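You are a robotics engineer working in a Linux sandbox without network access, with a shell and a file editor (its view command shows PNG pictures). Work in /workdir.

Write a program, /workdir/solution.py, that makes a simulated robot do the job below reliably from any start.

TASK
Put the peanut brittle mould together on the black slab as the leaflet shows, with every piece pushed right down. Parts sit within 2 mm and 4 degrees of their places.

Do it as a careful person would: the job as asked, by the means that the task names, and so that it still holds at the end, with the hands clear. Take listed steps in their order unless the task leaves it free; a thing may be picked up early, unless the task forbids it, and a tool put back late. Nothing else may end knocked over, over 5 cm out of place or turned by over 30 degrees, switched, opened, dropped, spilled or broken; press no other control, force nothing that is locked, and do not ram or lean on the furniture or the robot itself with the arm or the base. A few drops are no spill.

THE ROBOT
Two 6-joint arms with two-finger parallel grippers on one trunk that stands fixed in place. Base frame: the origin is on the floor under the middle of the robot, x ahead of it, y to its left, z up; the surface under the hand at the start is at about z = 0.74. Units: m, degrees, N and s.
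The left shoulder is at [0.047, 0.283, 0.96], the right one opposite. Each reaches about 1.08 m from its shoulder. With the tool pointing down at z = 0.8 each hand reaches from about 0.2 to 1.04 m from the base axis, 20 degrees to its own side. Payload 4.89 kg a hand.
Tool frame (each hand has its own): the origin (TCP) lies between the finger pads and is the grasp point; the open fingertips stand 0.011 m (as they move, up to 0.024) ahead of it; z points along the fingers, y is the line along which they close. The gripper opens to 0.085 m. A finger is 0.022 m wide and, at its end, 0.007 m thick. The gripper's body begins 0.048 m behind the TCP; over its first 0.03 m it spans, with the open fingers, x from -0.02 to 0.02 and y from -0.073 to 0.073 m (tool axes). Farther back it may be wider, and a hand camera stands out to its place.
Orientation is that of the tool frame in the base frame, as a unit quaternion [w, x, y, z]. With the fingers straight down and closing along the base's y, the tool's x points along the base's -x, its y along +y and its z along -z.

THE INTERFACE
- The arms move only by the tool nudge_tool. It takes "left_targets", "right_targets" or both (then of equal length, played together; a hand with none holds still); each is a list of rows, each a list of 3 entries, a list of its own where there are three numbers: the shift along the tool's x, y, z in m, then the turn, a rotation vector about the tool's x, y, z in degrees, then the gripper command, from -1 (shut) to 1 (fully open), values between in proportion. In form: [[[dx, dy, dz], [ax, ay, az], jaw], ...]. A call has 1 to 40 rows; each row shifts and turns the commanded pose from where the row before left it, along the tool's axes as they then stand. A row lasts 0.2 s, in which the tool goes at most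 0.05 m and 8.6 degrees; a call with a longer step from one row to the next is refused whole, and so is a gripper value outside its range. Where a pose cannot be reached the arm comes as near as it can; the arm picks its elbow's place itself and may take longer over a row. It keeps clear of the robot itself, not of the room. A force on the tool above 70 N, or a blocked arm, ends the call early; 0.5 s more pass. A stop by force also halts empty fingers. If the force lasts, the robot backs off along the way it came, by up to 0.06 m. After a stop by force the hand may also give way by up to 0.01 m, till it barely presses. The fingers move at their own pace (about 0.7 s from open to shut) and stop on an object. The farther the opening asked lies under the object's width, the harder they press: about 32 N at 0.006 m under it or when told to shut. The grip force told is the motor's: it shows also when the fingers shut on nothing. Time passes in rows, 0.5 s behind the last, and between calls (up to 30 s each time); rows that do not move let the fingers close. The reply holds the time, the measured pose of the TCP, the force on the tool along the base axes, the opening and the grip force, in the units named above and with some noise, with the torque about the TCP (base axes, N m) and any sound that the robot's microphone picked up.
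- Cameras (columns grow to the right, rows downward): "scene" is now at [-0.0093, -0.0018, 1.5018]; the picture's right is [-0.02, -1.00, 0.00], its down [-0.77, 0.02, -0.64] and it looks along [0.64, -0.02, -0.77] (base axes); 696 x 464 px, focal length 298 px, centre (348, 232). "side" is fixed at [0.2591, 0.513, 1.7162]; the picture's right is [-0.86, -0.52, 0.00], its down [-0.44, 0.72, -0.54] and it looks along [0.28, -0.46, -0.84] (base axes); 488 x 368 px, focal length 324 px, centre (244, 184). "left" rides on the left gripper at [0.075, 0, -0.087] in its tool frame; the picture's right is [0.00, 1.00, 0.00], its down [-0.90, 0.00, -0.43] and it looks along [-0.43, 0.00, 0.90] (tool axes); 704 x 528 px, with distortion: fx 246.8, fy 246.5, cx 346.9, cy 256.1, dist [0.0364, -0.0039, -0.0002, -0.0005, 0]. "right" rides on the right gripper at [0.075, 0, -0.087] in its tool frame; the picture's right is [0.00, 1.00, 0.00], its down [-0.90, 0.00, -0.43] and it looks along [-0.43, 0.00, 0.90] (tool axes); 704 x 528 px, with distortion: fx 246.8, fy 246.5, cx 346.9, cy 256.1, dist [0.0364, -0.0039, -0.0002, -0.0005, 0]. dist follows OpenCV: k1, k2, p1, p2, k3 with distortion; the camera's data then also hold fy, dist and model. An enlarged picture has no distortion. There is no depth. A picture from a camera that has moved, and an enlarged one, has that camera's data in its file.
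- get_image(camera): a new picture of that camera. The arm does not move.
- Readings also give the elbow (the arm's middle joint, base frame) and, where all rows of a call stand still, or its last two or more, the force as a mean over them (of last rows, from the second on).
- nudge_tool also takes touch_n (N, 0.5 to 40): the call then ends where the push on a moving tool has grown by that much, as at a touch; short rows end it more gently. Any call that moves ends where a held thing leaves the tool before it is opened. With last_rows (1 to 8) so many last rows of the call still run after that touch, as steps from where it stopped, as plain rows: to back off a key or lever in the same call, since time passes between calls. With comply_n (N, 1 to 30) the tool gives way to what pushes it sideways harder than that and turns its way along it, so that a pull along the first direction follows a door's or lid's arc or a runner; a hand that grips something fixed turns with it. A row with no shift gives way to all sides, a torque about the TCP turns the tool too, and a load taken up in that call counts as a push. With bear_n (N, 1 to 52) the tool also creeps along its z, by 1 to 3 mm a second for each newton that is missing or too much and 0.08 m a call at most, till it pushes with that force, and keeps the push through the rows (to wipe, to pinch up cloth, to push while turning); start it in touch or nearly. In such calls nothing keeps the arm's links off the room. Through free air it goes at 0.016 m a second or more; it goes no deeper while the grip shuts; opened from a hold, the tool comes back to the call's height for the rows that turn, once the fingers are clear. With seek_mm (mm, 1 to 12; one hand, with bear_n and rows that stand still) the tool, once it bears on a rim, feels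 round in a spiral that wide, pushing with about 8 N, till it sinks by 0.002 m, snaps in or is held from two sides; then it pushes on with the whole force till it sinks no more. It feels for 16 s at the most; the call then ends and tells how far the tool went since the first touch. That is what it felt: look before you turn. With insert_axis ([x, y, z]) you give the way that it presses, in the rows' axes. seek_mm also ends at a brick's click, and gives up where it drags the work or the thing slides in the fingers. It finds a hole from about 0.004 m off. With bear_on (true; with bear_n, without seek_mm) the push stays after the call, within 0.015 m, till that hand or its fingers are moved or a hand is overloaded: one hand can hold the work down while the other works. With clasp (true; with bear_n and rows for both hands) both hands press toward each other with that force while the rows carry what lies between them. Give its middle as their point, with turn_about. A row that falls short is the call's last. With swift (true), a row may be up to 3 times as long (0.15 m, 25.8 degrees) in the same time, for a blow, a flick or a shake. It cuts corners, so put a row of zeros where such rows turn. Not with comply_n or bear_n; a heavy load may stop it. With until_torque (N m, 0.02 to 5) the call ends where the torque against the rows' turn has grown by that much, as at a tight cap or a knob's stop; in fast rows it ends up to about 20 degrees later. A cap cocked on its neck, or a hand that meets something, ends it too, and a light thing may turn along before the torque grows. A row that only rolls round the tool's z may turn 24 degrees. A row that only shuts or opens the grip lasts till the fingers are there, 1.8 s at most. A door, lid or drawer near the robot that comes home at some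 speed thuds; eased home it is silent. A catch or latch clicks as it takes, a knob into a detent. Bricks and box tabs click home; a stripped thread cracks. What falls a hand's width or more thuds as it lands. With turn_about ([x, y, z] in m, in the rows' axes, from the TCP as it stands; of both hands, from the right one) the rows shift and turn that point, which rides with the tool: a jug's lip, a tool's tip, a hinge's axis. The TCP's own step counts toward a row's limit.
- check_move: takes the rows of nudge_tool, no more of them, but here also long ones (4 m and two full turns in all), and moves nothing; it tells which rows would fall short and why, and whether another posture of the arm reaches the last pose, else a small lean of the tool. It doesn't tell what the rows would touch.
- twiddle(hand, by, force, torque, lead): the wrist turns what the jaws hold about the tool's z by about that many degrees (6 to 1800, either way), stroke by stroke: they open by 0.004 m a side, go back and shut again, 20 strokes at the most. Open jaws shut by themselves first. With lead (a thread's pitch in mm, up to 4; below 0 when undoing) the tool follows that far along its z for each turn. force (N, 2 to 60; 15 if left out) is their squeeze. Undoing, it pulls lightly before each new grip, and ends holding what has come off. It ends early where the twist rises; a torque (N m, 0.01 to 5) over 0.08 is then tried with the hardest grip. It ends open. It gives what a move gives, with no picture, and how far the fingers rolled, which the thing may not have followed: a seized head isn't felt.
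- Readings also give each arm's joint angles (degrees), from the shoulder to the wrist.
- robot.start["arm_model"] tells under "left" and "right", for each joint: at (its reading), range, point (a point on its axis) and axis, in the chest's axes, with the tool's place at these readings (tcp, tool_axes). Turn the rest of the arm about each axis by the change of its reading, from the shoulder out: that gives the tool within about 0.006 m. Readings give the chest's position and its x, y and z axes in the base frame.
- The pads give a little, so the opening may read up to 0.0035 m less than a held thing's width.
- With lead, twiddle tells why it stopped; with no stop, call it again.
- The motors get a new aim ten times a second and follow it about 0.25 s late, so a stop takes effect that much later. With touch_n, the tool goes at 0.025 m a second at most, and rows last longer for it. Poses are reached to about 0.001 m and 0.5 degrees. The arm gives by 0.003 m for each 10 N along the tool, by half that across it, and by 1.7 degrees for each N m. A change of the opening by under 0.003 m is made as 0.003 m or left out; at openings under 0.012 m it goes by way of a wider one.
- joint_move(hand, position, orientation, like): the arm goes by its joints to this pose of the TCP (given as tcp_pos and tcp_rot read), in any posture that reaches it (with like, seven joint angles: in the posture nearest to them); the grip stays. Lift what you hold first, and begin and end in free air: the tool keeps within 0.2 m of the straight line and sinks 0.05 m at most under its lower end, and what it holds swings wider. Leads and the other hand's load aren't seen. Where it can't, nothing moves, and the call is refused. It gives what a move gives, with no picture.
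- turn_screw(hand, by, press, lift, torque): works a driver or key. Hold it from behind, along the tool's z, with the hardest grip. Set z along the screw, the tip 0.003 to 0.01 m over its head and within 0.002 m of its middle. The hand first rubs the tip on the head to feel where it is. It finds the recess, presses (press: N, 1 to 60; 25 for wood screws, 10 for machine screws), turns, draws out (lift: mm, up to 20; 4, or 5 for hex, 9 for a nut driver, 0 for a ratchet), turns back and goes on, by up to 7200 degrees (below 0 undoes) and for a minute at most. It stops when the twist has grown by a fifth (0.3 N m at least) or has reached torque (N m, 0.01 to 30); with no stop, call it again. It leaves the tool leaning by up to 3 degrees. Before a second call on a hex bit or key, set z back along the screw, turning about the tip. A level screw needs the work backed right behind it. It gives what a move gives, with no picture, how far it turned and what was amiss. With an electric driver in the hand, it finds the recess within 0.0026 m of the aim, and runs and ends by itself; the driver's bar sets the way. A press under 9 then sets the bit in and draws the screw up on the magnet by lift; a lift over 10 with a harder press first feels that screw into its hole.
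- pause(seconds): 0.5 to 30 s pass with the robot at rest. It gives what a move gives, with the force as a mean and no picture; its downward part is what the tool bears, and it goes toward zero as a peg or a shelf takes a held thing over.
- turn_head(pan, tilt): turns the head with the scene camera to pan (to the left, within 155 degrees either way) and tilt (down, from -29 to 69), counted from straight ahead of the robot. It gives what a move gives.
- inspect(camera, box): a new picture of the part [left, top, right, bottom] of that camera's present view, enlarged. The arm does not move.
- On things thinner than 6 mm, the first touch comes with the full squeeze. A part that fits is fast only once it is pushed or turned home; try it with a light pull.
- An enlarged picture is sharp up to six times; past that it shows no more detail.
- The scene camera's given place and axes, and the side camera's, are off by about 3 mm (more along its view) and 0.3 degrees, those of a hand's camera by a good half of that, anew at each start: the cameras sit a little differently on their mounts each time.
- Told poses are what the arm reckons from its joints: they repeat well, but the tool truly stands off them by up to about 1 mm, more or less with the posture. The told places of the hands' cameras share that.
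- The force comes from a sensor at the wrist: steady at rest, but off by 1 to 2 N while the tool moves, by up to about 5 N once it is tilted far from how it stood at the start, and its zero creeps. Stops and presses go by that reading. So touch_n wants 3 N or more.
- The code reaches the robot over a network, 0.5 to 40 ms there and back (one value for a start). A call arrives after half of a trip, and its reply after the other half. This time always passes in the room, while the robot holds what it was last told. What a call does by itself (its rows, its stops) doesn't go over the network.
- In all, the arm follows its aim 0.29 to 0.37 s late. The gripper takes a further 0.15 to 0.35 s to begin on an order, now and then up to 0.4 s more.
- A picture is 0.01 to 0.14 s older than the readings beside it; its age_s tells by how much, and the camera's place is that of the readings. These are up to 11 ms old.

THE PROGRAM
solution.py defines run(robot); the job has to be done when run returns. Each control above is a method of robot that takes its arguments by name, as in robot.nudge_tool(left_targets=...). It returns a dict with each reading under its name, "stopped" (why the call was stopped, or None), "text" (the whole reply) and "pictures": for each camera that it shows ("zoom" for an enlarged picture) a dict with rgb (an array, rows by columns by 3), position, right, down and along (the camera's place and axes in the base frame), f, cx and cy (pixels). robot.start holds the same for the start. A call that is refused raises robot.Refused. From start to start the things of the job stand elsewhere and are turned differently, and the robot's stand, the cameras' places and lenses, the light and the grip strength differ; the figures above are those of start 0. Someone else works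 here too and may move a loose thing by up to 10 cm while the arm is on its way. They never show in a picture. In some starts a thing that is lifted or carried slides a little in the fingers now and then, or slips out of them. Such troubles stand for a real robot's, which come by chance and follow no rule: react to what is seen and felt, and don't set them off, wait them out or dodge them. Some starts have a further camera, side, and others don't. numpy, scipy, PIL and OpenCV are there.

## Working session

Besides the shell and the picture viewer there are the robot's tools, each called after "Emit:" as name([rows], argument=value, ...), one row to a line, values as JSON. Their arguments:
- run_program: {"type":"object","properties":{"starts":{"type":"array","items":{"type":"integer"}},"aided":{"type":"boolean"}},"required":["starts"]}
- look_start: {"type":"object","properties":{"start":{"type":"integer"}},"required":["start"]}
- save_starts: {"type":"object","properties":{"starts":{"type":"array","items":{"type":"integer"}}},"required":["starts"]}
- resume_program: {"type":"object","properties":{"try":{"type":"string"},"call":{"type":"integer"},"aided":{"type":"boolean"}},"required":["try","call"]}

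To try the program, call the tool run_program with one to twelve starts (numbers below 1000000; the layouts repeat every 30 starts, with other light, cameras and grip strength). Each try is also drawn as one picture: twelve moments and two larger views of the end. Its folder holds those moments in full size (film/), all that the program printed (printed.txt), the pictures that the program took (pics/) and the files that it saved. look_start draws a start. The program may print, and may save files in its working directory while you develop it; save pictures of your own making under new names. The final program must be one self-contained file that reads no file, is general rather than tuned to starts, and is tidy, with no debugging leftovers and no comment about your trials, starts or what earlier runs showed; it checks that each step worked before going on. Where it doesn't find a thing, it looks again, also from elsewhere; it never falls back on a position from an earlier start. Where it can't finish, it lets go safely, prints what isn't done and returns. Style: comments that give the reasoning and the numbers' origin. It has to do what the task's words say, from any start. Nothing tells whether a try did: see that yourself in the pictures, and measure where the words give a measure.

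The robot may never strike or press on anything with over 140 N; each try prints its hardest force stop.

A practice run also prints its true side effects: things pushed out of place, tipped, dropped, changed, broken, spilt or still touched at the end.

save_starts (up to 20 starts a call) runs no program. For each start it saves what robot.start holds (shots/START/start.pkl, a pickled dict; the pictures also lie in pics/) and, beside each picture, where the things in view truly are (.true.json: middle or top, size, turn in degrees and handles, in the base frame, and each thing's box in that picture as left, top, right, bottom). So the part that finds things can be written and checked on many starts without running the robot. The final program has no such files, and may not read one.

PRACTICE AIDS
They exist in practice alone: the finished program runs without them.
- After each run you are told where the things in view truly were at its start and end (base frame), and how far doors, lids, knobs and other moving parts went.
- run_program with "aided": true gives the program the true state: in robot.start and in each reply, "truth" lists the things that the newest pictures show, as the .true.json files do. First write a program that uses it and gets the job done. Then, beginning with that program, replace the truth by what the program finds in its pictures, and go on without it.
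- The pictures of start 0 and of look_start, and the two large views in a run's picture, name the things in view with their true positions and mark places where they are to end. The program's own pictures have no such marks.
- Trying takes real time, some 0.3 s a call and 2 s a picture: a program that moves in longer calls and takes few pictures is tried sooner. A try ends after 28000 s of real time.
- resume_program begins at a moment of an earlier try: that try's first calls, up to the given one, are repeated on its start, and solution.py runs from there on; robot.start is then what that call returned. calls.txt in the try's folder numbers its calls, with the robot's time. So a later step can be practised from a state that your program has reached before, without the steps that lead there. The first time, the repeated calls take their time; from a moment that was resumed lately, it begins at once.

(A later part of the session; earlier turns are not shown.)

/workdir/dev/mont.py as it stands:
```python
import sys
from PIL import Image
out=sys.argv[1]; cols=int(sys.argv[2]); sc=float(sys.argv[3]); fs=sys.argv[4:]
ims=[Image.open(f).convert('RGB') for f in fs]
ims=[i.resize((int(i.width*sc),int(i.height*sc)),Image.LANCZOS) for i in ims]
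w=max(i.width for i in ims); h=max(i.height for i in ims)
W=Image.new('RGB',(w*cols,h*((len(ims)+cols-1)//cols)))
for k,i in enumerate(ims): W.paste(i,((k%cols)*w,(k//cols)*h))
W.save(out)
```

Emit:
run_program(starts=[110,111,112,113,114,115,116,117,118,119])

```text
start 110: the program ran to its end; ended at 1390 s after 605 calls; force stops 0; side effects: none; picture: runs/065_start110/film.png
truly, at the start (base frame, m): stone slab middle [0.596, 0.027, 0.759], turned -98.0 degrees; grooved rail middle [0.544, 0.408, 0.764], turned -15.0 degrees; grooved rail middle [0.608, 0.336, 0.764], turned 179.0 degrees; long divider middle [0.607, 0.288, 0.764], turned -1.0 degrees; long divider middle [0.606, 0.244, 0.764], turned -1.0 degrees; end wall middle [0.493, -0.446, 0.763], turned -94.0 degrees; end wall middle [0.557, -0.492, 0.759], turned 123.0 degrees; short divider middle [0.575, -0.175, 0.764], turned 0.0 degrees; short divider middle [0.575, -0.214, 0.764], turned 0.0 degrees; short divider middle [0.575, -0.253, 0.764], turned 0.0 degrees; short divider middle [0.575, -0.292, 0.764], turned 0.0 degrees; short divider middle [0.575, -0.331, 0.764], turned 0.0 degrees; divider board middle [0.575, -0.295, 0.75], turned -90.0 degrees; rail board middle [0.608, 0.318, 0.75], turned -91.0 degrees; leaflet middle [0.87, 0.03, 0.873], turned -90.0 degrees; napkin middle [0.356, -0.679, 0.755], its own corners [[0.382, -0.654, 0.74], [0.426, -0.714, 0.759], [0.368, -0.81, 0.741], [0.245, -0.589, 0.741]], 38% lying open
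truly, at the end (base frame, m): stone slab middle [0.598, 0.027, 0.759], turned -98.0 degrees; grooved rail middle [0.525, 0.037, 0.772], turned 82.0 degrees; grooved rail middle [0.671, 0.017, 0.772], turned -98.0 degrees; long divider middle [0.577, 0.03, 0.772], turned 82.0 degrees; long divider middle [0.619, 0.024, 0.772], turned 82.0 degrees; end wall middle [0.613, 0.134, 0.772], turned 172.0 degrees; end wall middle [0.584, -0.08, 0.772], turned 172.0 degrees; short divider middle [0.608, 0.096, 0.772], turned -8.0 degrees; short divider middle [0.603, 0.062, 0.772], turned -8.0 degrees; short divider middle [0.598, 0.027, 0.772], turned -8.0 degrees; short divider middle [0.594, -0.008, 0.772], turned -8.0 degrees; short divider middle [0.589, -0.042, 0.772], turned -8.0 degrees; rail board middle [0.609, 0.317, 0.75], turned -91.0 degrees; napkin middle [0.356, -0.679, 0.755], its own corners [[0.382, -0.654, 0.74], [0.426, -0.714, 0.759], [0.368, -0.81, 0.741], [0.245, -0.589, 0.741]], 38% lying open; divider board middle [0.575, -0.287, 0.75], turned -90.0 degrees

start 111: the program ran to its end; ended at 1377 s after 613 calls; force stops 1, the hardest at 70 N; side effects: none; picture: runs/065_start111/film.png
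truly, at the start (base frame, m): stone slab middle [0.546, 0.085, 0.759], turned -92.0 degrees; grooved rail middle [0.616, 0.517, 0.759], turned 158.0 degrees; grooved rail middle [0.585, 0.391, 0.764], turned 177.0 degrees; long divider middle [0.583, 0.343, 0.764], turned -3.0 degrees; long divider middle [0.581, 0.299, 0.764], turned -3.0 degrees; end wall middle [0.563, -0.463, 0.754], turned -125.0 degrees; end wall middle [0.67, -0.37, 0.745], turned -92.0 degrees; short divider middle [0.591, -0.114, 0.764], turned -5.0 degrees; short divider middle [0.588, -0.153, 0.764], turned -5.0 degrees; short divider middle [0.584, -0.191, 0.764], turned -5.0 degrees; short divider middle [0.58, -0.23, 0.764], turned -5.0 degrees; short divider middle [0.577, -0.269, 0.764], turned -5.0 degrees; divider board middle [0.58, -0.233, 0.75], turned -95.0 degrees; rail board middle [0.584, 0.373, 0.75], turned -93.0 degrees; leaflet middle [0.861, 0.107, 0.873], turned -88.0 degrees
truly, at the end (base frame, m): stone slab middle [0.548, 0.085, 0.759], turned -92.0 degrees; grooved rail middle [0.475, 0.089, 0.772], turned 88.0 degrees; grooved rail middle [0.621, 0.082, 0.772], turned -92.0 degrees; long divider middle [0.527, 0.086, 0.772], turned 88.0 degrees; long divider middle [0.569, 0.084, 0.772], turned 88.0 degrees; end wall middle [0.553, 0.193, 0.772], turned 178.0 degrees; end wall middle [0.544, -0.023, 0.772], turned -3.0 degrees; short divider middle [0.551, 0.155, 0.772], turned -2.0 degrees; short divider middle [0.55, 0.12, 0.772], turned -3.0 degrees; short divider middle [0.549, 0.085, 0.772], turned -2.0 degrees; short divider middle [0.547, 0.05, 0.772], turned -2.0 degrees; short divider middle [0.546, 0.015, 0.772], turned -3.0 degrees; rail board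 middle [0.584, 0.374, 0.75], turned -93.0 degrees; napkin middle [0.357, -0.629, 0.755], its own corners [[0.382, -0.604, 0.74], [0.426, -0.664, 0.759], [0.369, -0.76, 0.741], [0.245, -0.539, 0.741]], 38% lying open; divider board middle [0.581, -0.221, 0.75], turned -96.0 degrees

start 112: the program ran to its end; ended at 1312 s after 576 calls; force stops 0; side effects: none; picture: runs/065_start112/film.png
truly, at the start (base frame, m): stone slab middle [0.66, 0.078, 0.759], turned -85.0 degrees; grooved rail middle [0.685, 0.532, 0.754], turned -3.0 degrees; grooved rail middle [0.678, 0.385, 0.764], turned -175.0 degrees; long divider middle [0.682, 0.337, 0.764], turned 5.0 degrees; long divider middle [0.686, 0.293, 0.764], turned 5.0 degrees; end wall middle [0.561, -0.38, 0.745], turned 84.0 degrees; end wall middle [0.64, -0.421, 0.761], turned -84.0 degrees; short divider middle [0.675, -0.125, 0.764], turned 0.0 degrees; short divider middle [0.675, -0.164, 0.764], turned 0.0 degrees; short divider middle [0.675, -0.203, 0.764], turned 0.0 degrees; short divider middle [0.675, -0.242, 0.764], turned 0.0 degrees; short divider middle [0.675, -0.281, 0.764], turned 0.0 degrees; rail board middle [0.679, 0.367, 0.75], turned -85.0 degrees; divider board middle [0.675, -0.245, 0.75], turned -90.0 degrees; napkin middle [0.457, -0.629, 0.755], its own corners [[0.482, -0.604, 0.74], [0.526, -0.664, 0.759], [0.469, -0.76, 0.741], [0.345, -0.539, 0.741]], 38% lying open; leaflet middle [0.958, 0.105, 0.873], turned -88.0 degrees
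truly, at the end (base frame, m): stone slab middle [0.661, 0.078, 0.759], turned -85.0 degrees; grooved rail middle [0.588, 0.072, 0.772], turned 95.0 degrees; grooved rail middle [0.734, 0.085, 0.772], turned -85.0 degrees; long divider middle [0.64, 0.076, 0.772], turned -85.0 degrees; long divider middle [0.682, 0.08, 0.772], turned -85.0 degrees; end wall middle [0.67, -0.029, 0.772], turned 5.0 degrees; end wall middle [0.652, 0.186, 0.772], turned 5.0 degrees; short divider middle [0.667, 0.009, 0.772], turned -175.0 degrees; short divider middle [0.655, 0.148, 0.772], turned 5.0 degrees; short divider middle [0.658, 0.113, 0.772], turned 5.0 degrees; short divider middle [0.661, 0.078, 0.772], turned 5.0 degrees; short divider middle [0.664, 0.044, 0.772], turned 5.0 degrees; napkin middle [0.457, -0.629, 0.755], its own corners [[0.482, -0.604, 0.74], [0.526, -0.664, 0.759], [0.469, -0.76, 0.741], [0.345, -0.539, 0.741]], 38% lying open; rail board middle [0.679, 0.368, 0.75], turned -85.0 degrees

start 113: the program ran to its end; ended at 1242 s after 555 calls; force stops 0; side effects: none; picture: runs/065_start113/film.png
truly, at the start (base frame, m): stone slab middle [0.648, 0.149, 0.759], turned -90.0 degrees; grooved rail middle [0.725, 0.536, 0.763], turned 7.0 degrees; grooved rail middle [0.635, 0.452, 0.764], turned 177.0 degrees; long divider middle [0.633, 0.404, 0.764], turned -3.0 degrees; long divider middle [0.631, 0.36, 0.764], turned -3.0 degrees; end wall middle [0.745, -0.211, 0.754], turned 68.0 degrees; end wall middle [0.558, -0.371, 0.759], turned 32.0 degrees; short divider middle [0.625, -0.075, 0.764], turned 0.0 degrees; short divider middle [0.625, -0.114, 0.764], turned 0.0 degrees; short divider middle [0.625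, -0.153, 0.764], turned 0.0 degrees; short divider middle [0.625, -0.192, 0.764], turned 0.0 degrees; short divider middle [0.625, -0.231, 0.764], turned 0.0 degrees; divider board middle [0.625, -0.195, 0.75], turned -90.0 degrees; rail board middle [0.635, 0.434, 0.75], turned -93.0 degrees; leaflet middle [0.907, 0.146, 0.873], turned -92.0 degrees
truly, at the end (base frame, m): stone slab middle [0.649, 0.149, 0.759], turned -90.0 degrees; grooved rail middle [0.577, 0.15, 0.772], turned 90.0 degrees; grooved rail middle [0.723, 0.15, 0.772], turned -90.0 degrees; long divider middle [0.629, 0.15, 0.772], turned -90.0 degrees; long divider middle [0.671, 0.15, 0.772], turned -90.0 degrees; end wall middle [0.65, 0.258, 0.772], turned 0.0 degrees; end wall middle [0.65, 0.042, 0.772], turned 0.0 degrees; short divider middle [0.65, 0.22, 0.772], turned 0.0 degrees; short divider middle [0.65, 0.185, 0.772], turned 0.0 degrees; short divider middle [0.65, 0.15, 0.772], turned 0.0 degrees; short divider middle [0.65, 0.115, 0.772], turned 0.0 degrees; short divider middle [0.65, 0.08, 0.772], turned 0.0 degrees; napkin middle [0.406, -0.579, 0.755], its own corners [[0.432, -0.554, 0.74], [0.476, -0.614, 0.759], [0.418, -0.71, 0.741], [0.295, -0.489, 0.741]], 38% lying open; rail board middle [0.635, 0.433, 0.75], turned -93.0 degrees; divider board middle [0.625, -0.196, 0.75], turned -90.0 degrees

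start 114: the program ran to its end; ended at 1245 s after 563 calls; force stops 0; side effects: none; picture: runs/065_start114/film.png
truly, at the start (base frame, m): stone slab middle [0.591, 0.188, 0.759], turned -85.0 degrees; grooved rail middle [0.553, 0.607, 0.76], turned 151.0 degrees; grooved rail middle [0.589, 0.485, 0.764], turned 179.0 degrees; long divider middle [0.588, 0.437, 0.764], turned -1.0 degrees; long divider middle [0.587, 0.393, 0.764], turned -1.0 degrees; end wall middle [0.53, 0.008, 0.754], turned 3.0 degrees; end wall middle [0.625, -0.332, 0.754], turned -178.0 degrees; short divider middle [0.575, -0.025, 0.764], turned 0.0 degrees; short divider middle [0.575, -0.064, 0.764], turned 0.0 degrees; short divider middle [0.575, -0.103, 0.764], turned 0.0 degrees; short divider middle [0.575, -0.142, 0.764], turned 0.0 degrees; short divider middle [0.575, -0.181, 0.764], turned 0.0 degrees; rail board middle [0.589, 0.467, 0.75], turned -91.0 degrees; divider board middle [0.575, -0.145, 0.75], turned -90.0 degrees; leaflet middle [0.87, 0.18, 0.873], turned -90.0 degrees
truly, at the end (base frame, m): stone slab middle [0.593, 0.188, 0.759], turned -85.0 degrees; grooved rail middle [0.52, 0.183, 0.772], turned 94.0 degrees; grooved rail middle [0.666, 0.194, 0.772], turned -85.0 degrees; long divider middle [0.572, 0.187, 0.772], turned -85.0 degrees; long divider middle [0.614, 0.19, 0.772], turned -85.0 degrees; end wall middle [0.585, 0.296, 0.772], turned 5.0 degrees; end wall middle [0.602, 0.081, 0.772], turned -175.0 degrees; short divider middle [0.587, 0.258, 0.772], turned 5.0 degrees; short divider middle [0.59, 0.223, 0.772], turned 5.0 degrees; short divider middle [0.593, 0.189, 0.772], turned 5.0 degrees; short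 divider middle [0.596, 0.154, 0.772], turned 5.0 degrees; short divider middle [0.599, 0.119, 0.772], turned 5.0 degrees; rail board middle [0.589, 0.468, 0.75], turned -91.0 degrees; napkin middle [0.356, -0.529, 0.755], its own corners [[0.382, -0.504, 0.74], [0.426, -0.564, 0.759], [0.368, -0.66, 0.741], [0.245, -0.439, 0.741]], 38% lying open; divider board middle [0.575, -0.145, 0.75], turned -90.0 degrees

start 115: the program ran to its end; ended at 1523 s after 649 calls; force stops 0; side effects: none; picture: runs/065_start115/film.png
truly, at the start (base frame, m): stone slab middle [0.663, -0.016, 0.759], turned -97.0 degrees; grooved rail middle [0.695, 0.436, 0.76], turned 55.0 degrees; grooved rail middle [0.694, 0.294, 0.764], turned -175.0 degrees; long divider middle [0.698, 0.246, 0.764], turned 5.0 degrees; long divider middle [0.702, 0.203, 0.764], turned 5.0 degrees; end wall middle [0.692, -0.558, 0.754], turned -92.0 degrees; end wall middle [0.639, -0.504, 0.762], turned -110.0 degrees; short divider middle [0.667, -0.222, 0.764], turned 2.0 degrees; short divider middle [0.669, -0.26, 0.764], turned 2.0 degrees; short divider middle [0.67, -0.299, 0.764], turned 2.0 degrees; short divider middle [0.671, -0.338, 0.764], turned 2.0 degrees; short divider middle [0.673, -0.377, 0.764], turned 2.0 degrees; divider board middle [0.672, -0.341, 0.75], turned -88.0 degrees; rail board middle [0.696, 0.276, 0.75], turned -85.0 degrees
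truly, at the end (base frame, m): stone slab middle [0.666, -0.016, 0.759], turned -97.0 degrees; grooved rail middle [0.593, -0.007, 0.772], turned 83.0 degrees; grooved rail middle [0.738, -0.024, 0.772], turned -97.0 degrees; long divider middle [0.645, -0.013, 0.772], turned 83.0 degrees; long divider middle [0.687, -0.018, 0.772], turned 83.0 degrees; end wall middle [0.653, -0.123, 0.772], turned 173.0 degrees; end wall middle [0.679, 0.092, 0.772], turned 173.0 degrees; short divider middle [0.675, 0.054, 0.772], turned -7.0 degrees; short divider middle [0.67, 0.019, 0.772], turned -7.0 degrees; short divider middle [0.666, -0.015, 0.772], turned -7.0 degrees; short divider middle [0.662, -0.05, 0.772], turned -7.0 degrees; short divider middle [0.658, -0.085, 0.772], turned -7.0 degrees; napkin middle [0.457, -0.729, 0.755], its own corners [[0.482, -0.704, 0.74], [0.526, -0.764, 0.759], [0.469, -0.86, 0.741], [0.345, -0.639, 0.741]], 38% lying open; rail board middle [0.696, 0.276, 0.75], turned -85.0 degrees; divider board middle [0.672, -0.34, 0.75], turned -88.0 degrees

start 116: the program ran to its end; ended at 1348 s after 593 calls; force stops 0; side effects: none; picture: runs/065_start116/film.png
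truly, at the start (base frame, m): stone slab middle [0.635, 0.126, 0.759], turned -92.0 degrees; grooved rail middle [0.746, 0.552, 0.751], turned -177.0 degrees; grooved rail middle [0.688, 0.446, 0.764], turned 178.0 degrees; long divider middle [0.687, 0.398, 0.764], turned -2.0 degrees; long divider middle [0.685, 0.354, 0.764], turned -2.0 degrees; end wall middle [0.775, -0.276, 0.754], turned -98.0 degrees; end wall middle [0.597, -0.349, 0.754], turned 175.0 degrees; short divider middle [0.675, -0.075, 0.764], turned 0.0 degrees; short divider middle [0.675, -0.114, 0.764], turned 0.0 degrees; short divider middle [0.675, -0.153, 0.764], turned 0.0 degrees; short divider middle [0.675, -0.192, 0.764], turned 0.0 degrees; short divider middle [0.675, -0.231, 0.764], turned 0.0 degrees; divider board middle [0.675, -0.195, 0.75], turned -90.0 degrees; rail board middle [0.687, 0.428, 0.75], turned -92.0 degrees
truly, at the end (base frame, m): stone slab middle [0.637, 0.127, 0.759], turned -92.0 degrees; grooved rail middle [0.564, 0.129, 0.772], turned -92.0 degrees; grooved rail middle [0.711, 0.124, 0.772], turned -92.0 degrees; long divider middle [0.617, 0.128, 0.772], turned 88.0 degrees; long divider middle [0.659, 0.126, 0.772], turned 88.0 degrees; end wall middle [0.634, 0.019, 0.772], turned 178.0 degrees; end wall middle [0.641, 0.235, 0.772], turned 178.0 degrees; short divider middle [0.64, 0.197, 0.772], turned -2.0 degrees; short divider middle [0.639, 0.162, 0.772], turned -2.0 degrees; short divider middle [0.638, 0.127, 0.772], turned -2.0 degrees; short divider middle [0.637, 0.092, 0.772], turned -2.0 degrees; short divider middle [0.636, 0.057, 0.772], turned -2.0 degrees; napkin middle [0.456, -0.579, 0.755], its own corners [[0.482, -0.554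, 0.74], [0.526, -0.614, 0.759], [0.468, -0.71, 0.741], [0.345, -0.489, 0.741]], 38% lying open; rail board middle [0.687, 0.427, 0.75], turned -92.0 degrees

start 117: the program ran to its end; ended at 1286 s after 559 calls; force stops 1, the hardest at 71 N; side effects: none; picture: runs/065_start117/film.png
truly, at the start (base frame, m): stone slab middle [0.561, 0.085, 0.759], turned -95.0 degrees; grooved rail middle [0.616, 0.521, 0.76], turned 147.0 degrees; grooved rail middle [0.598, 0.395, 0.764], turned 178.0 degrees; long divider middle [0.597, 0.347, 0.764], turned -2.0 degrees; long divider middle [0.595, 0.303, 0.764], turned -2.0 degrees; end wall middle [0.667, -0.409, 0.762], turned 104.0 degrees; end wall middle [0.53, -0.41, 0.761], turned 132.0 degrees; short divider middle [0.594, -0.127, 0.764], turned 0.0 degrees; short divider middle [0.593, -0.166, 0.764], turned 0.0 degrees; short divider middle [0.593, -0.205, 0.764], turned 0.0 degrees; short divider middle [0.593, -0.244, 0.764], turned 0.0 degrees; short divider middle [0.592, -0.283, 0.764], turned 0.0 degrees; divider board middle [0.593, -0.247, 0.75], turned -90.0 degrees; leaflet middle [0.87, 0.08, 0.873], turned -90.0 degrees; rail board middle [0.598, 0.377, 0.75], turned -92.0 degrees
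truly, at the end (base frame, m): stone slab middle [0.563, 0.086, 0.759], turned -95.0 degrees; grooved rail middle [0.491, 0.092, 0.772], turned 85.0 degrees; grooved rail middle [0.636, 0.08, 0.772], turned -95.0 degrees; long divider middle [0.543, 0.088, 0.772], turned 85.0 degrees; long divider middle [0.585, 0.084, 0.772], turned 85.0 degrees; end wall middle [0.554, -0.022, 0.772], turned 175.0 degrees; end wall middle [0.574, 0.193, 0.772], turned 175.0 degrees; short divider middle [0.57, 0.156, 0.772], turned -5.0 degrees; short divider middle [0.567, 0.121, 0.772], turned -5.0 degrees; short divider middle [0.564, 0.086, 0.772], turned -5.0 degrees; short divider middle [0.561, 0.051, 0.772], turned -5.0 degrees; short divider middle [0.558, 0.016, 0.772], turned -5.0 degrees; rail board middle [0.598, 0.377, 0.75], turned -92.0 degrees; napkin middle [0.356, -0.629, 0.755], its own corners [[0.382, -0.604, 0.74], [0.426, -0.664, 0.759], [0.368, -0.76, 0.741], [0.245, -0.539, 0.741]], 38% lying open; divider board middle [0.593, -0.246, 0.75], turned -90.0 degrees

start 118: the program ran to its end; ended at 1242 s after 546 calls; force stops 0; side effects: none; picture: runs/065_start118/film.png
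truly, at the start (base frame, m): stone slab middle [0.565, -0.029, 0.759], turned -94.0 degrees; grooved rail middle [0.654, 0.4, 0.761], turned -34.0 degrees; grooved rail middle [0.593, 0.289, 0.764], turned 179.0 degrees; long divider middle [0.592, 0.241, 0.764], turned -1.0 degrees; long divider middle [0.591, 0.198, 0.764], turned -1.0 degrees; end wall middle [0.541, -0.53, 0.76], turned 79.0 degrees; end wall middle [0.464, -0.276, 0.745], turned 91.0 degrees; short divider middle [0.575, -0.225, 0.764], turned 0.0 degrees; short divider middle [0.575, -0.264, 0.764], turned 0.0 degrees; short divider middle [0.575, -0.303, 0.764], turned 0.0 degrees; short divider middle [0.575, -0.342, 0.764], turned 0.0 degrees; short divider middle [0.575, -0.381, 0.764], turned 0.0 degrees; divider board middle [0.575, -0.345, 0.75], turned -90.0 degrees; rail board middle [0.592, 0.271, 0.75], turned -91.0 degrees; leaflet middle [0.87, -0.021, 0.873], turned -90.0 degrees
truly, at the end (base frame, m): stone slab middle [0.567, -0.029, 0.759], turned -94.0 degrees; grooved rail middle [0.494, -0.024, 0.772], turned 86.0 degrees; grooved rail middle [0.64, -0.034, 0.772], turned -94.0 degrees; long divider middle [0.546, -0.027, 0.772], turned 86.0 degrees; long divider middle [0.588, -0.03, 0.772], turned 86.0 degrees; end wall middle [0.574, 0.079, 0.772], turned -4.0 degrees; end wall middle [0.56, -0.137, 0.772], turned -4.0 degrees; short divider middle [0.572, 0.041, 0.772], turned -4.0 degrees; short divider middle [0.569, 0.006, 0.772], turned -4.0 degrees; short divider middle [0.567, -0.029, 0.772], turned -4.0 degrees; short divider middle [0.565, -0.064, 0.772], turned -4.0 degrees; short divider middle [0.563, -0.099, 0.772], turned -4.0 degrees; rail board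 middle [0.592, 0.27, 0.75], turned -91.0 degrees; napkin middle [0.357, -0.729, 0.755], its own corners [[0.382, -0.704, 0.74], [0.426, -0.764, 0.759], [0.369, -0.86, 0.741], [0.245, -0.639, 0.741]], 38% lying open; divider board middle [0.575, -0.343, 0.75], turned -90.0 degrees

start 119: the program ran to its end; ended at 1365 s after 606 calls; force stops 1, the hardest at 70 N; side effects: none; picture: runs/065_start119/film.png
truly, at the start (base frame, m): stone slab middle [0.668, -0.01, 0.759], turned -90.0 degrees; grooved rail middle [0.711, 0.415, 0.76], turned -169.0 degrees; grooved rail middle [0.688, 0.304, 0.764], turned 170.0 degrees; long divider middle [0.68, 0.257, 0.764], turned -10.0 degrees; long divider middle [0.673, 0.213, 0.764], turned -10.0 degrees; end wall middle [0.709, -0.558, 0.754], turned -9.0 degrees; end wall middle [0.729, -0.508, 0.745], turned -170.0 degrees; short divider middle [0.675, -0.227, 0.764], turned -1.0 degrees; short divider middle [0.675, -0.266, 0.764], turned -1.0 degrees; short divider middle [0.674, -0.305, 0.764], turned -1.0 degrees; short divider middle [0.674, -0.344, 0.764], turned -1.0 degrees; short divider middle [0.673, -0.383, 0.764], turned -1.0 degrees; divider board middle [0.674, -0.347, 0.75], turned -91.0 degrees; rail board middle [0.685, 0.286, 0.75], turned -100.0 degrees
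truly, at the end (base frame, m): stone slab middle [0.67, -0.01, 0.759], turned -90.0 degrees; grooved rail middle [0.597, -0.01, 0.772], turned 90.0 degrees; grooved rail middle [0.743, -0.01, 0.772], turned -90.0 degrees; long divider middle [0.648, -0.01, 0.772], turned -90.0 degrees; long divider middle [0.69, -0.01, 0.772], turned 90.0 degrees; end wall middle [0.669, 0.098, 0.772], turned 0.0 degrees; end wall middle [0.67, -0.118, 0.772], turned 0.0 degrees; short divider middle [0.669, 0.06, 0.772], turned 0.0 degrees; short divider middle [0.669, 0.025, 0.772], turned 0.0 degrees; short divider middle [0.669, -0.01, 0.772], turned 0.0 degrees; short divider middle [0.669, -0.045, 0.772], turned 0.0 degrees; short divider middle [0.67, -0.08, 0.772], turned 0.0 degrees; napkin middle [0.457, -0.729, 0.755], its own corners [[0.482, -0.704, 0.74], [0.526, -0.764, 0.759], [0.469, -0.86, 0.741], [0.345, -0.639, 0.741]], 38% lying open; rail board middle [0.686, 0.289, 0.75], turned -100.0 degrees; divider board middle [0.674, -0.34, 0.75], turned -91.0 degrees
```

```bash
cd /workdir; ls runs/065_start110; cat runs/065_*/printed.txt | cut -c1-200 | head -20; cat /tmp/surv.py; echo ----; cat /tmp/surv2.py; cat > /tmp/chk65.py <<'EOF'
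import numpy as np
D={110:"0.598 0.027 -98;r .525 .037 82;r .671 .017 -98;l .577 .03 82;l .619 .024 82;w .613 .134 172;w .584 -.08 172;s .608 .096 -8;s .603 .062 -8;s .598 .027 -8;s .594 -.008 -8;s .589 -.042 -8",
111:".548 .085 -92;r .475 .089 88;r .621 .082 -92;l .527 .086 88;l .569 .084 88;w .553 .193 178;w .544 -.023 -3;s .551 .155 -2;s .55 .12 -3;s .549 .085 -2;s .547 .05 -2;s .546 .015 -3",
112:".661 .078 -85;r .588 .072 95;r .734 .085 -85;l .64 .076 -85;l .682 .08 -85;w .67 -.029 5;w .652 .186 5;s .667 .009 -175;s .655 .148 5;s .658 .113 5;s .661 .078 5;s .664 .044 5",
113:".649 .149 -90;r .577 .15 90;r .723 .15 -90;l .629 .15 -90;l .671 .15 -90;w .65 .258 0;w .65 .042 0;s .65 .22 0;s .65 .185 0;s .65 .15 0;s .65 .115 0;s .65 .08 0",
114:".593 .188 -85;r .52 .183 94;r .666 .194 -85;l .572 .187 -85;l .614 .19 -85;w .585 .296 5;w .602 .081 -175;s .587 .258 5;s .59 .223 5;s .593 .189 5;s .596 .154 5;s .599 .119 5",
115:".666 -.016 -97;r .593 -.007 83;r .738 -.024 -97;l .645 -.013 83;l .687 -.018 83;w .653 -.123 173;w .679 .092 173;s .675 .054 -7;s .67 .019 -7;s .666 -.015 -7;s .662 -.05 -7;s .658 -.085 -7",
116:".637 .127 -92;r .564 .129 -92;r .711 .124 -92;l .617 .128 88;l .659 .126 88;w .634 .019 178;w .641 .235 178;s .64 .197 -2;s .639 .162 -2;s .638 .127 -2;s .637 .092 -2;s .636 .057 -2",
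117:".563 .086 -95;r .491 .092 85;r .636 .08 -95;l .543 .088 85;l .585 .084 85;w .554 -.022 175;w .574 .193 175;s .57 .156 -5;s .567 .121 -5;s .564 .086 -5;s .561 .051 -5;s .558 .016 -5",
118:".567 -.029 -94;r .494 -.024 86;r .64 -.034 -94;l .546 -.027 86;l .588 -.03 86;w .574 .079 -4;w .56 -.137 -4;s .572 .041 -4;s .569 .006 -4;s .567 -.029 -4;s .565 -.064 -4;s .563 -.099 -4",
119:".67 -.01 -90;r .597 -.01 90;r .743 -.01 -90;l .648 -.01 -90;l .69 -.01 90;w .669 .098 0;w .67 -.118 0;s .669 .06 0;s .669 .025 0;s .669 -.01 0;s .669 -.045 0;s .67 -.08 0"}
S={'r':[(0,73),(0,-73)],'l':[(0,21),(0,-21)],'w':[(108.5,0),(-108.5,0)],'s':[(k*35,0) for k in range(-2,3)]}
for st,t in D.items():
    p=t.split(';'); cx,cy,a=map(float,p[0].split()); worst=(0,); wa=0; used=set()
    R=np.array([[np.cos(np.radians(a)),np.sin(np.radians(a))],[-np.sin(np.radians(a)),np.cos(np.radians(a))]])
    for q in p[1:]:
        k,x,y,b=q.split(); v=R@[float(x)-cx,float(y)-cy]*1000
        seat=min(S[k],key=lambda s:np.linalg.norm(v-s)); used.add((k,seat)); worst=max(worst,(round(np.linalg.norm(v-seat),1),k))
        wa=max(wa,abs((float(b)-a+45)%90-45))
    print(st,'seats',len(used),'worst mm',worst,'deg',wa)
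EOF
python3 /tmp/chk65.py
```

```text
calls.txt
film
film.png
pics
printed.txt
solution.py
import glob,json,re,numpy as np,sys
for d in sorted(glob.glob('/workdir/runs/%s_*'%sys.argv[1])):
    calls=[l.split() for l in open(d+'/calls.txt')]
    ins=[(int(c[0]),float(c[1])) for c in calls if c[3]=='inspect']
    fs=sorted(glob.glob(d+'/pics/*_zoom.json'),key=lambda f:int(re.search(r'/(\d+)_zoom',f)[1]))
    assert len(ins)==len(fs),(len(ins),len(fs))
    s=''
    for (n,t),f in zip(ins,fs):
        j=json.load(open(f)); p=j.get('position') or j.get('pos'); z=p[2]-0.74
        s+='S' if 0.33<z<0.5 and j['along'][2]<-0.92 else 'H' if z>0.38 else 'M' if z>0.255 else '.'
    print(d[-7:],len(calls),s)
    for m in re.finditer('S{3,}',s):
        print('    survey at pic',[re.search(r'/(\d+)_zoom',fs[k])[1] for k in range(m.start(),m.end())],'call',ins[m.start()],np.round(np.mean([json.load(open(fs[k]))['position'] for k in range(m.start(),m.start()+3)],0),2))
----
import glob,json,re,numpy as np,sys
from PIL import Image,ImageDraw
rows=[]
for d in sorted(glob.glob('/workdir/runs/059_*')):
    calls=[l.split() for l in open(d+'/calls.txt')]
    ins=[(int(c[0]),float(c[1])) for c in calls if c[3]=='inspect']
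    fs=sorted(glob.glob(d+'/pics/*_zoom.json'),key=lambda f:int(re.search(r'/(\d+)_zoom',f)[1]))
    hi=''.join('H' if json.load(open(f))['position'][2]-.74>0.33 else '.' for f in fs)
    for m in list(re.finditer('H{3,}',hi))[1:-1]:
        k=m.start(); print(d[-7:],'pics',len(m[0]),'calls',[ins[i] for i in range(k-3,k+1)],'next',ins[m.end()])
        rows.append([(d[-7:]+' call %d'%ins[i][0],fs[i][:-4]+'png') for i in (k-2,k-1,k+1,m.end())])
for part in range(0,len(rows),4):
    W=Image.new('RGB',(4*400,300*len(rows[part:part+4])))
    for r,row in enumerate(rows[part:part+4]):
        for c,(t,f) in enumerate(row):
            im=Image.open(f).convert('RGB'); im.thumbnail((400,300)); ImageDraw.Draw(im).text((4,4),t,fill='yellow'); W.paste(im,(c*400,r*300))
    W.save('/tmp/tr%d.png'%(part//4))
110 seats 11 worst mm (np.float64(1.2), 'w') deg 0
111 seats 11 worst mm (np.float64(1.5), 'r') deg 1.0
112 seats 11 worst mm (np.float64(1.2), 'w') deg 0
113 seats 11 worst mm (np.float64(1.8), 'w') deg 0
114 seats 11 worst mm (np.float64(1.5), 'w') deg 1.0
115 seats 11 worst mm (np.float64(1.0), 's') deg 0
116 seats 11 worst mm (np.float64(1.4), 's') deg 0
117 seats 11 worst mm (np.float64(1.9), 'w') deg 0
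118 seats 11 worst mm (np.float64(0.9), 's') deg 0
119 seats 11 worst mm (np.float64(1.1), 'w') deg 0
```

```bash
cd /workdir; f=""; for s in 110 111 112 113 114 115 116 117 118 119; do f="$f $(ls runs/065_start$s/pics/*.png | tail -2 | head -1)"; done; echo $f; python3 dev/mont.py /tmp/end65.png 4 0.6 $f
```

```text
runs/065_start110/pics/661_zoom.png runs/065_start111/pics/668_zoom.png runs/065_start112/pics/631_zoom.png runs/065_start113/pics/608_zoom.png runs/065_start114/pics/617_zoom.png runs/065_start115/pics/706_zoom.png runs/065_start116/pics/647_zoom.png runs/065_start117/pics/613_zoom.png runs/065_start118/pics/599_zoom.png runs/065_start119/pics/661_zoom.png
```

View /tmp/end65.png

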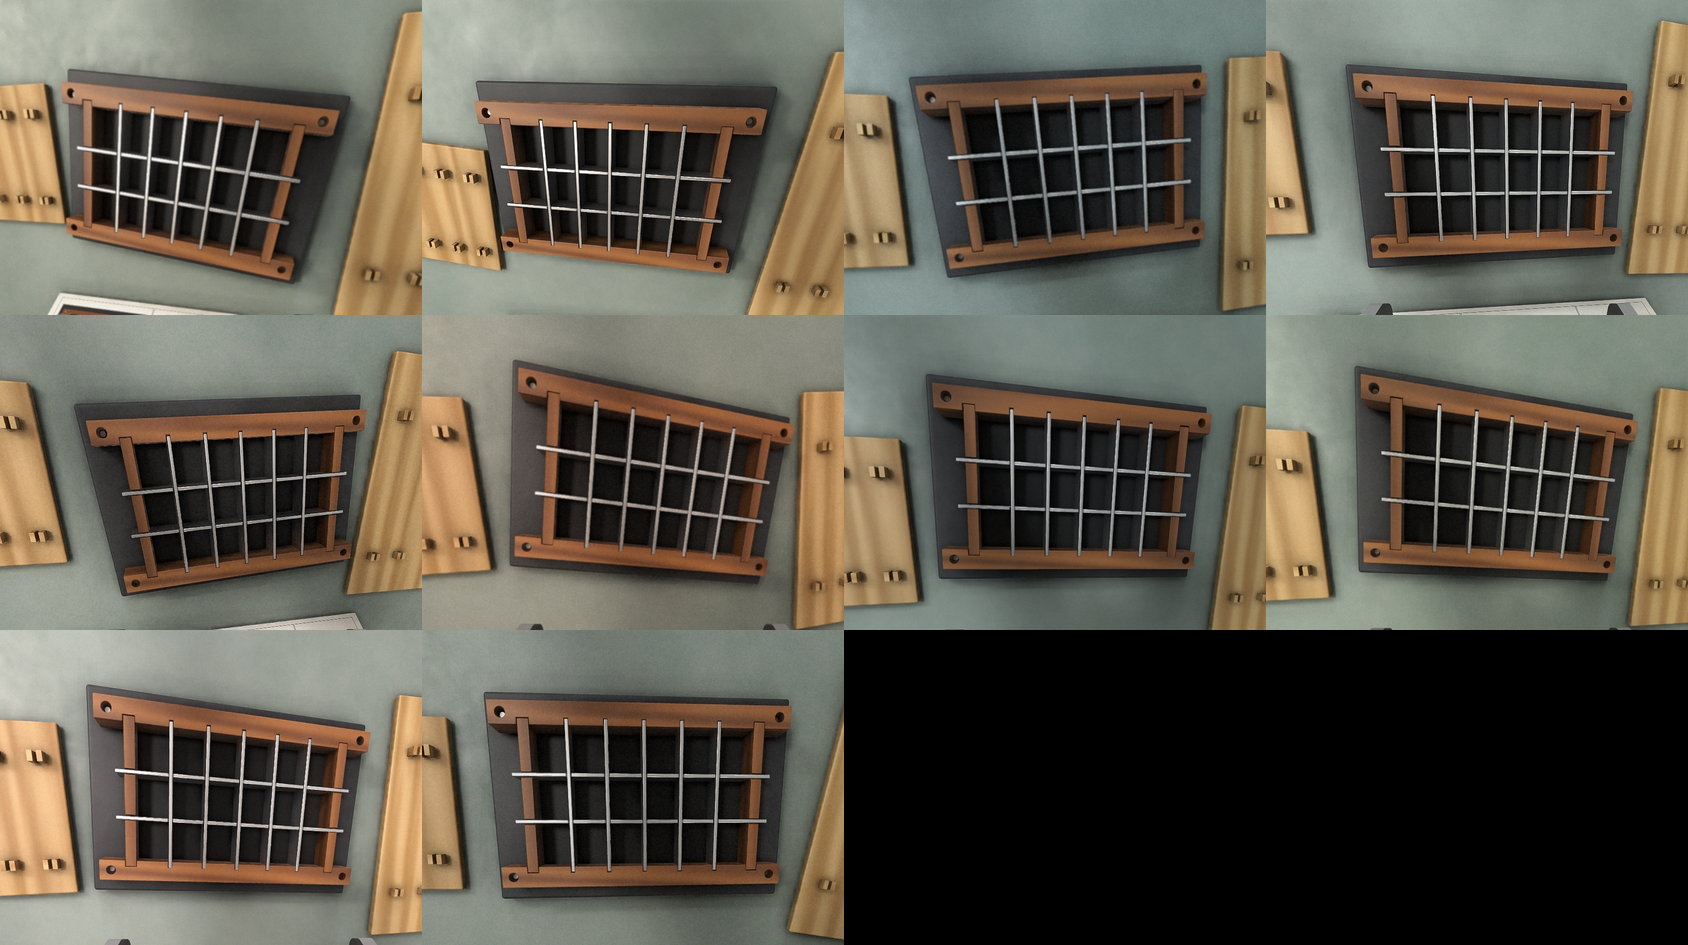

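```bash
cd /workdir; sed -i 's/059_/065_/' /tmp/surv2.py; rm -f /tmp/tr*.png; python3 /tmp/surv2.py; ls /tmp/tr*.png; head -5 runs/065_start110/calls.txt; for d in runs/065_*; do cmp $d/solution.py solution.py; done
```

```text
tart110 pics 9 calls [(231, 547.1), (233, 550.5), (235, 553.5), (245, 573.7)] next (265, 614.3)
tart110 pics 3 calls [(263, 608.5), (265, 614.3), (267, 617.4), (278, 644.0)] next (284, 657.8)
tart111 pics 3 calls [(25, 48.5), (27, 59.2), (29, 62.2), (38, 78.3)] next (44, 90.3)
tart111 pics 3 calls [(68, 144.2), (70, 148.2), (72, 151.2), (77, 159.4)] next (83, 168.2)
tart111 pics 3 calls [(390, 875.8), (406, 913.4), (408, 917.0), (413, 925.3)] next (419, 936.7)
tart111 pics 6 calls [(417, 930.4), (419, 936.7), (421, 939.6), (431, 959.7)] next (449, 1000.4)
tart112 pics 3 calls [(287, 667.5), (293, 680.4), (319, 733.5), (322, 740.2)] next (328, 750.1)
tart112 pics 3 calls [(326, 745.2), (328, 750.1), (330, 753.0), (338, 769.0)] next (344, 781.0)
tart113 pics 4 calls [(25, 49.5), (27, 61.4), (29, 64.3), (39, 85.8)] next (48, 102.3)
tart115 pics 3 calls [(270, 651.0), (276, 663.9), (298, 710.7), (301, 717.5)] next (307, 727.1)
tart116 pics 3 calls [(398, 907.3), (400, 910.8), (402, 913.8), (411, 931.2)] next (417, 942.7)
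tart117 pics 3 calls [(51, 117.8), (53, 121.8), (55, 124.9), (60, 133.5)] next (66, 143.0)
tart118 pics 3 calls [(236, 567.0), (238, 570.1), (240, 573.0), (249, 589.1)] next (255, 602.2)
tart119 pics 4 calls [(249, 565.7), (251, 568.6), (257, 581.6), (311, 721.3)] next (319, 735.4)
tart119 pics 4 calls [(317, 727.8), (319, 735.4), (321, 738.3), (331, 760.6)] next (339, 774.1)
/tmp/tr0.png
/tmp/tr1.png
/tmp/tr2.png
/tmp/tr3.png
1 0.3 s inspect
2 0.4 s inspect
3 2.8 s nudge_tool
4 5.1 s nudge_tool
5 5.2 s inspect
```

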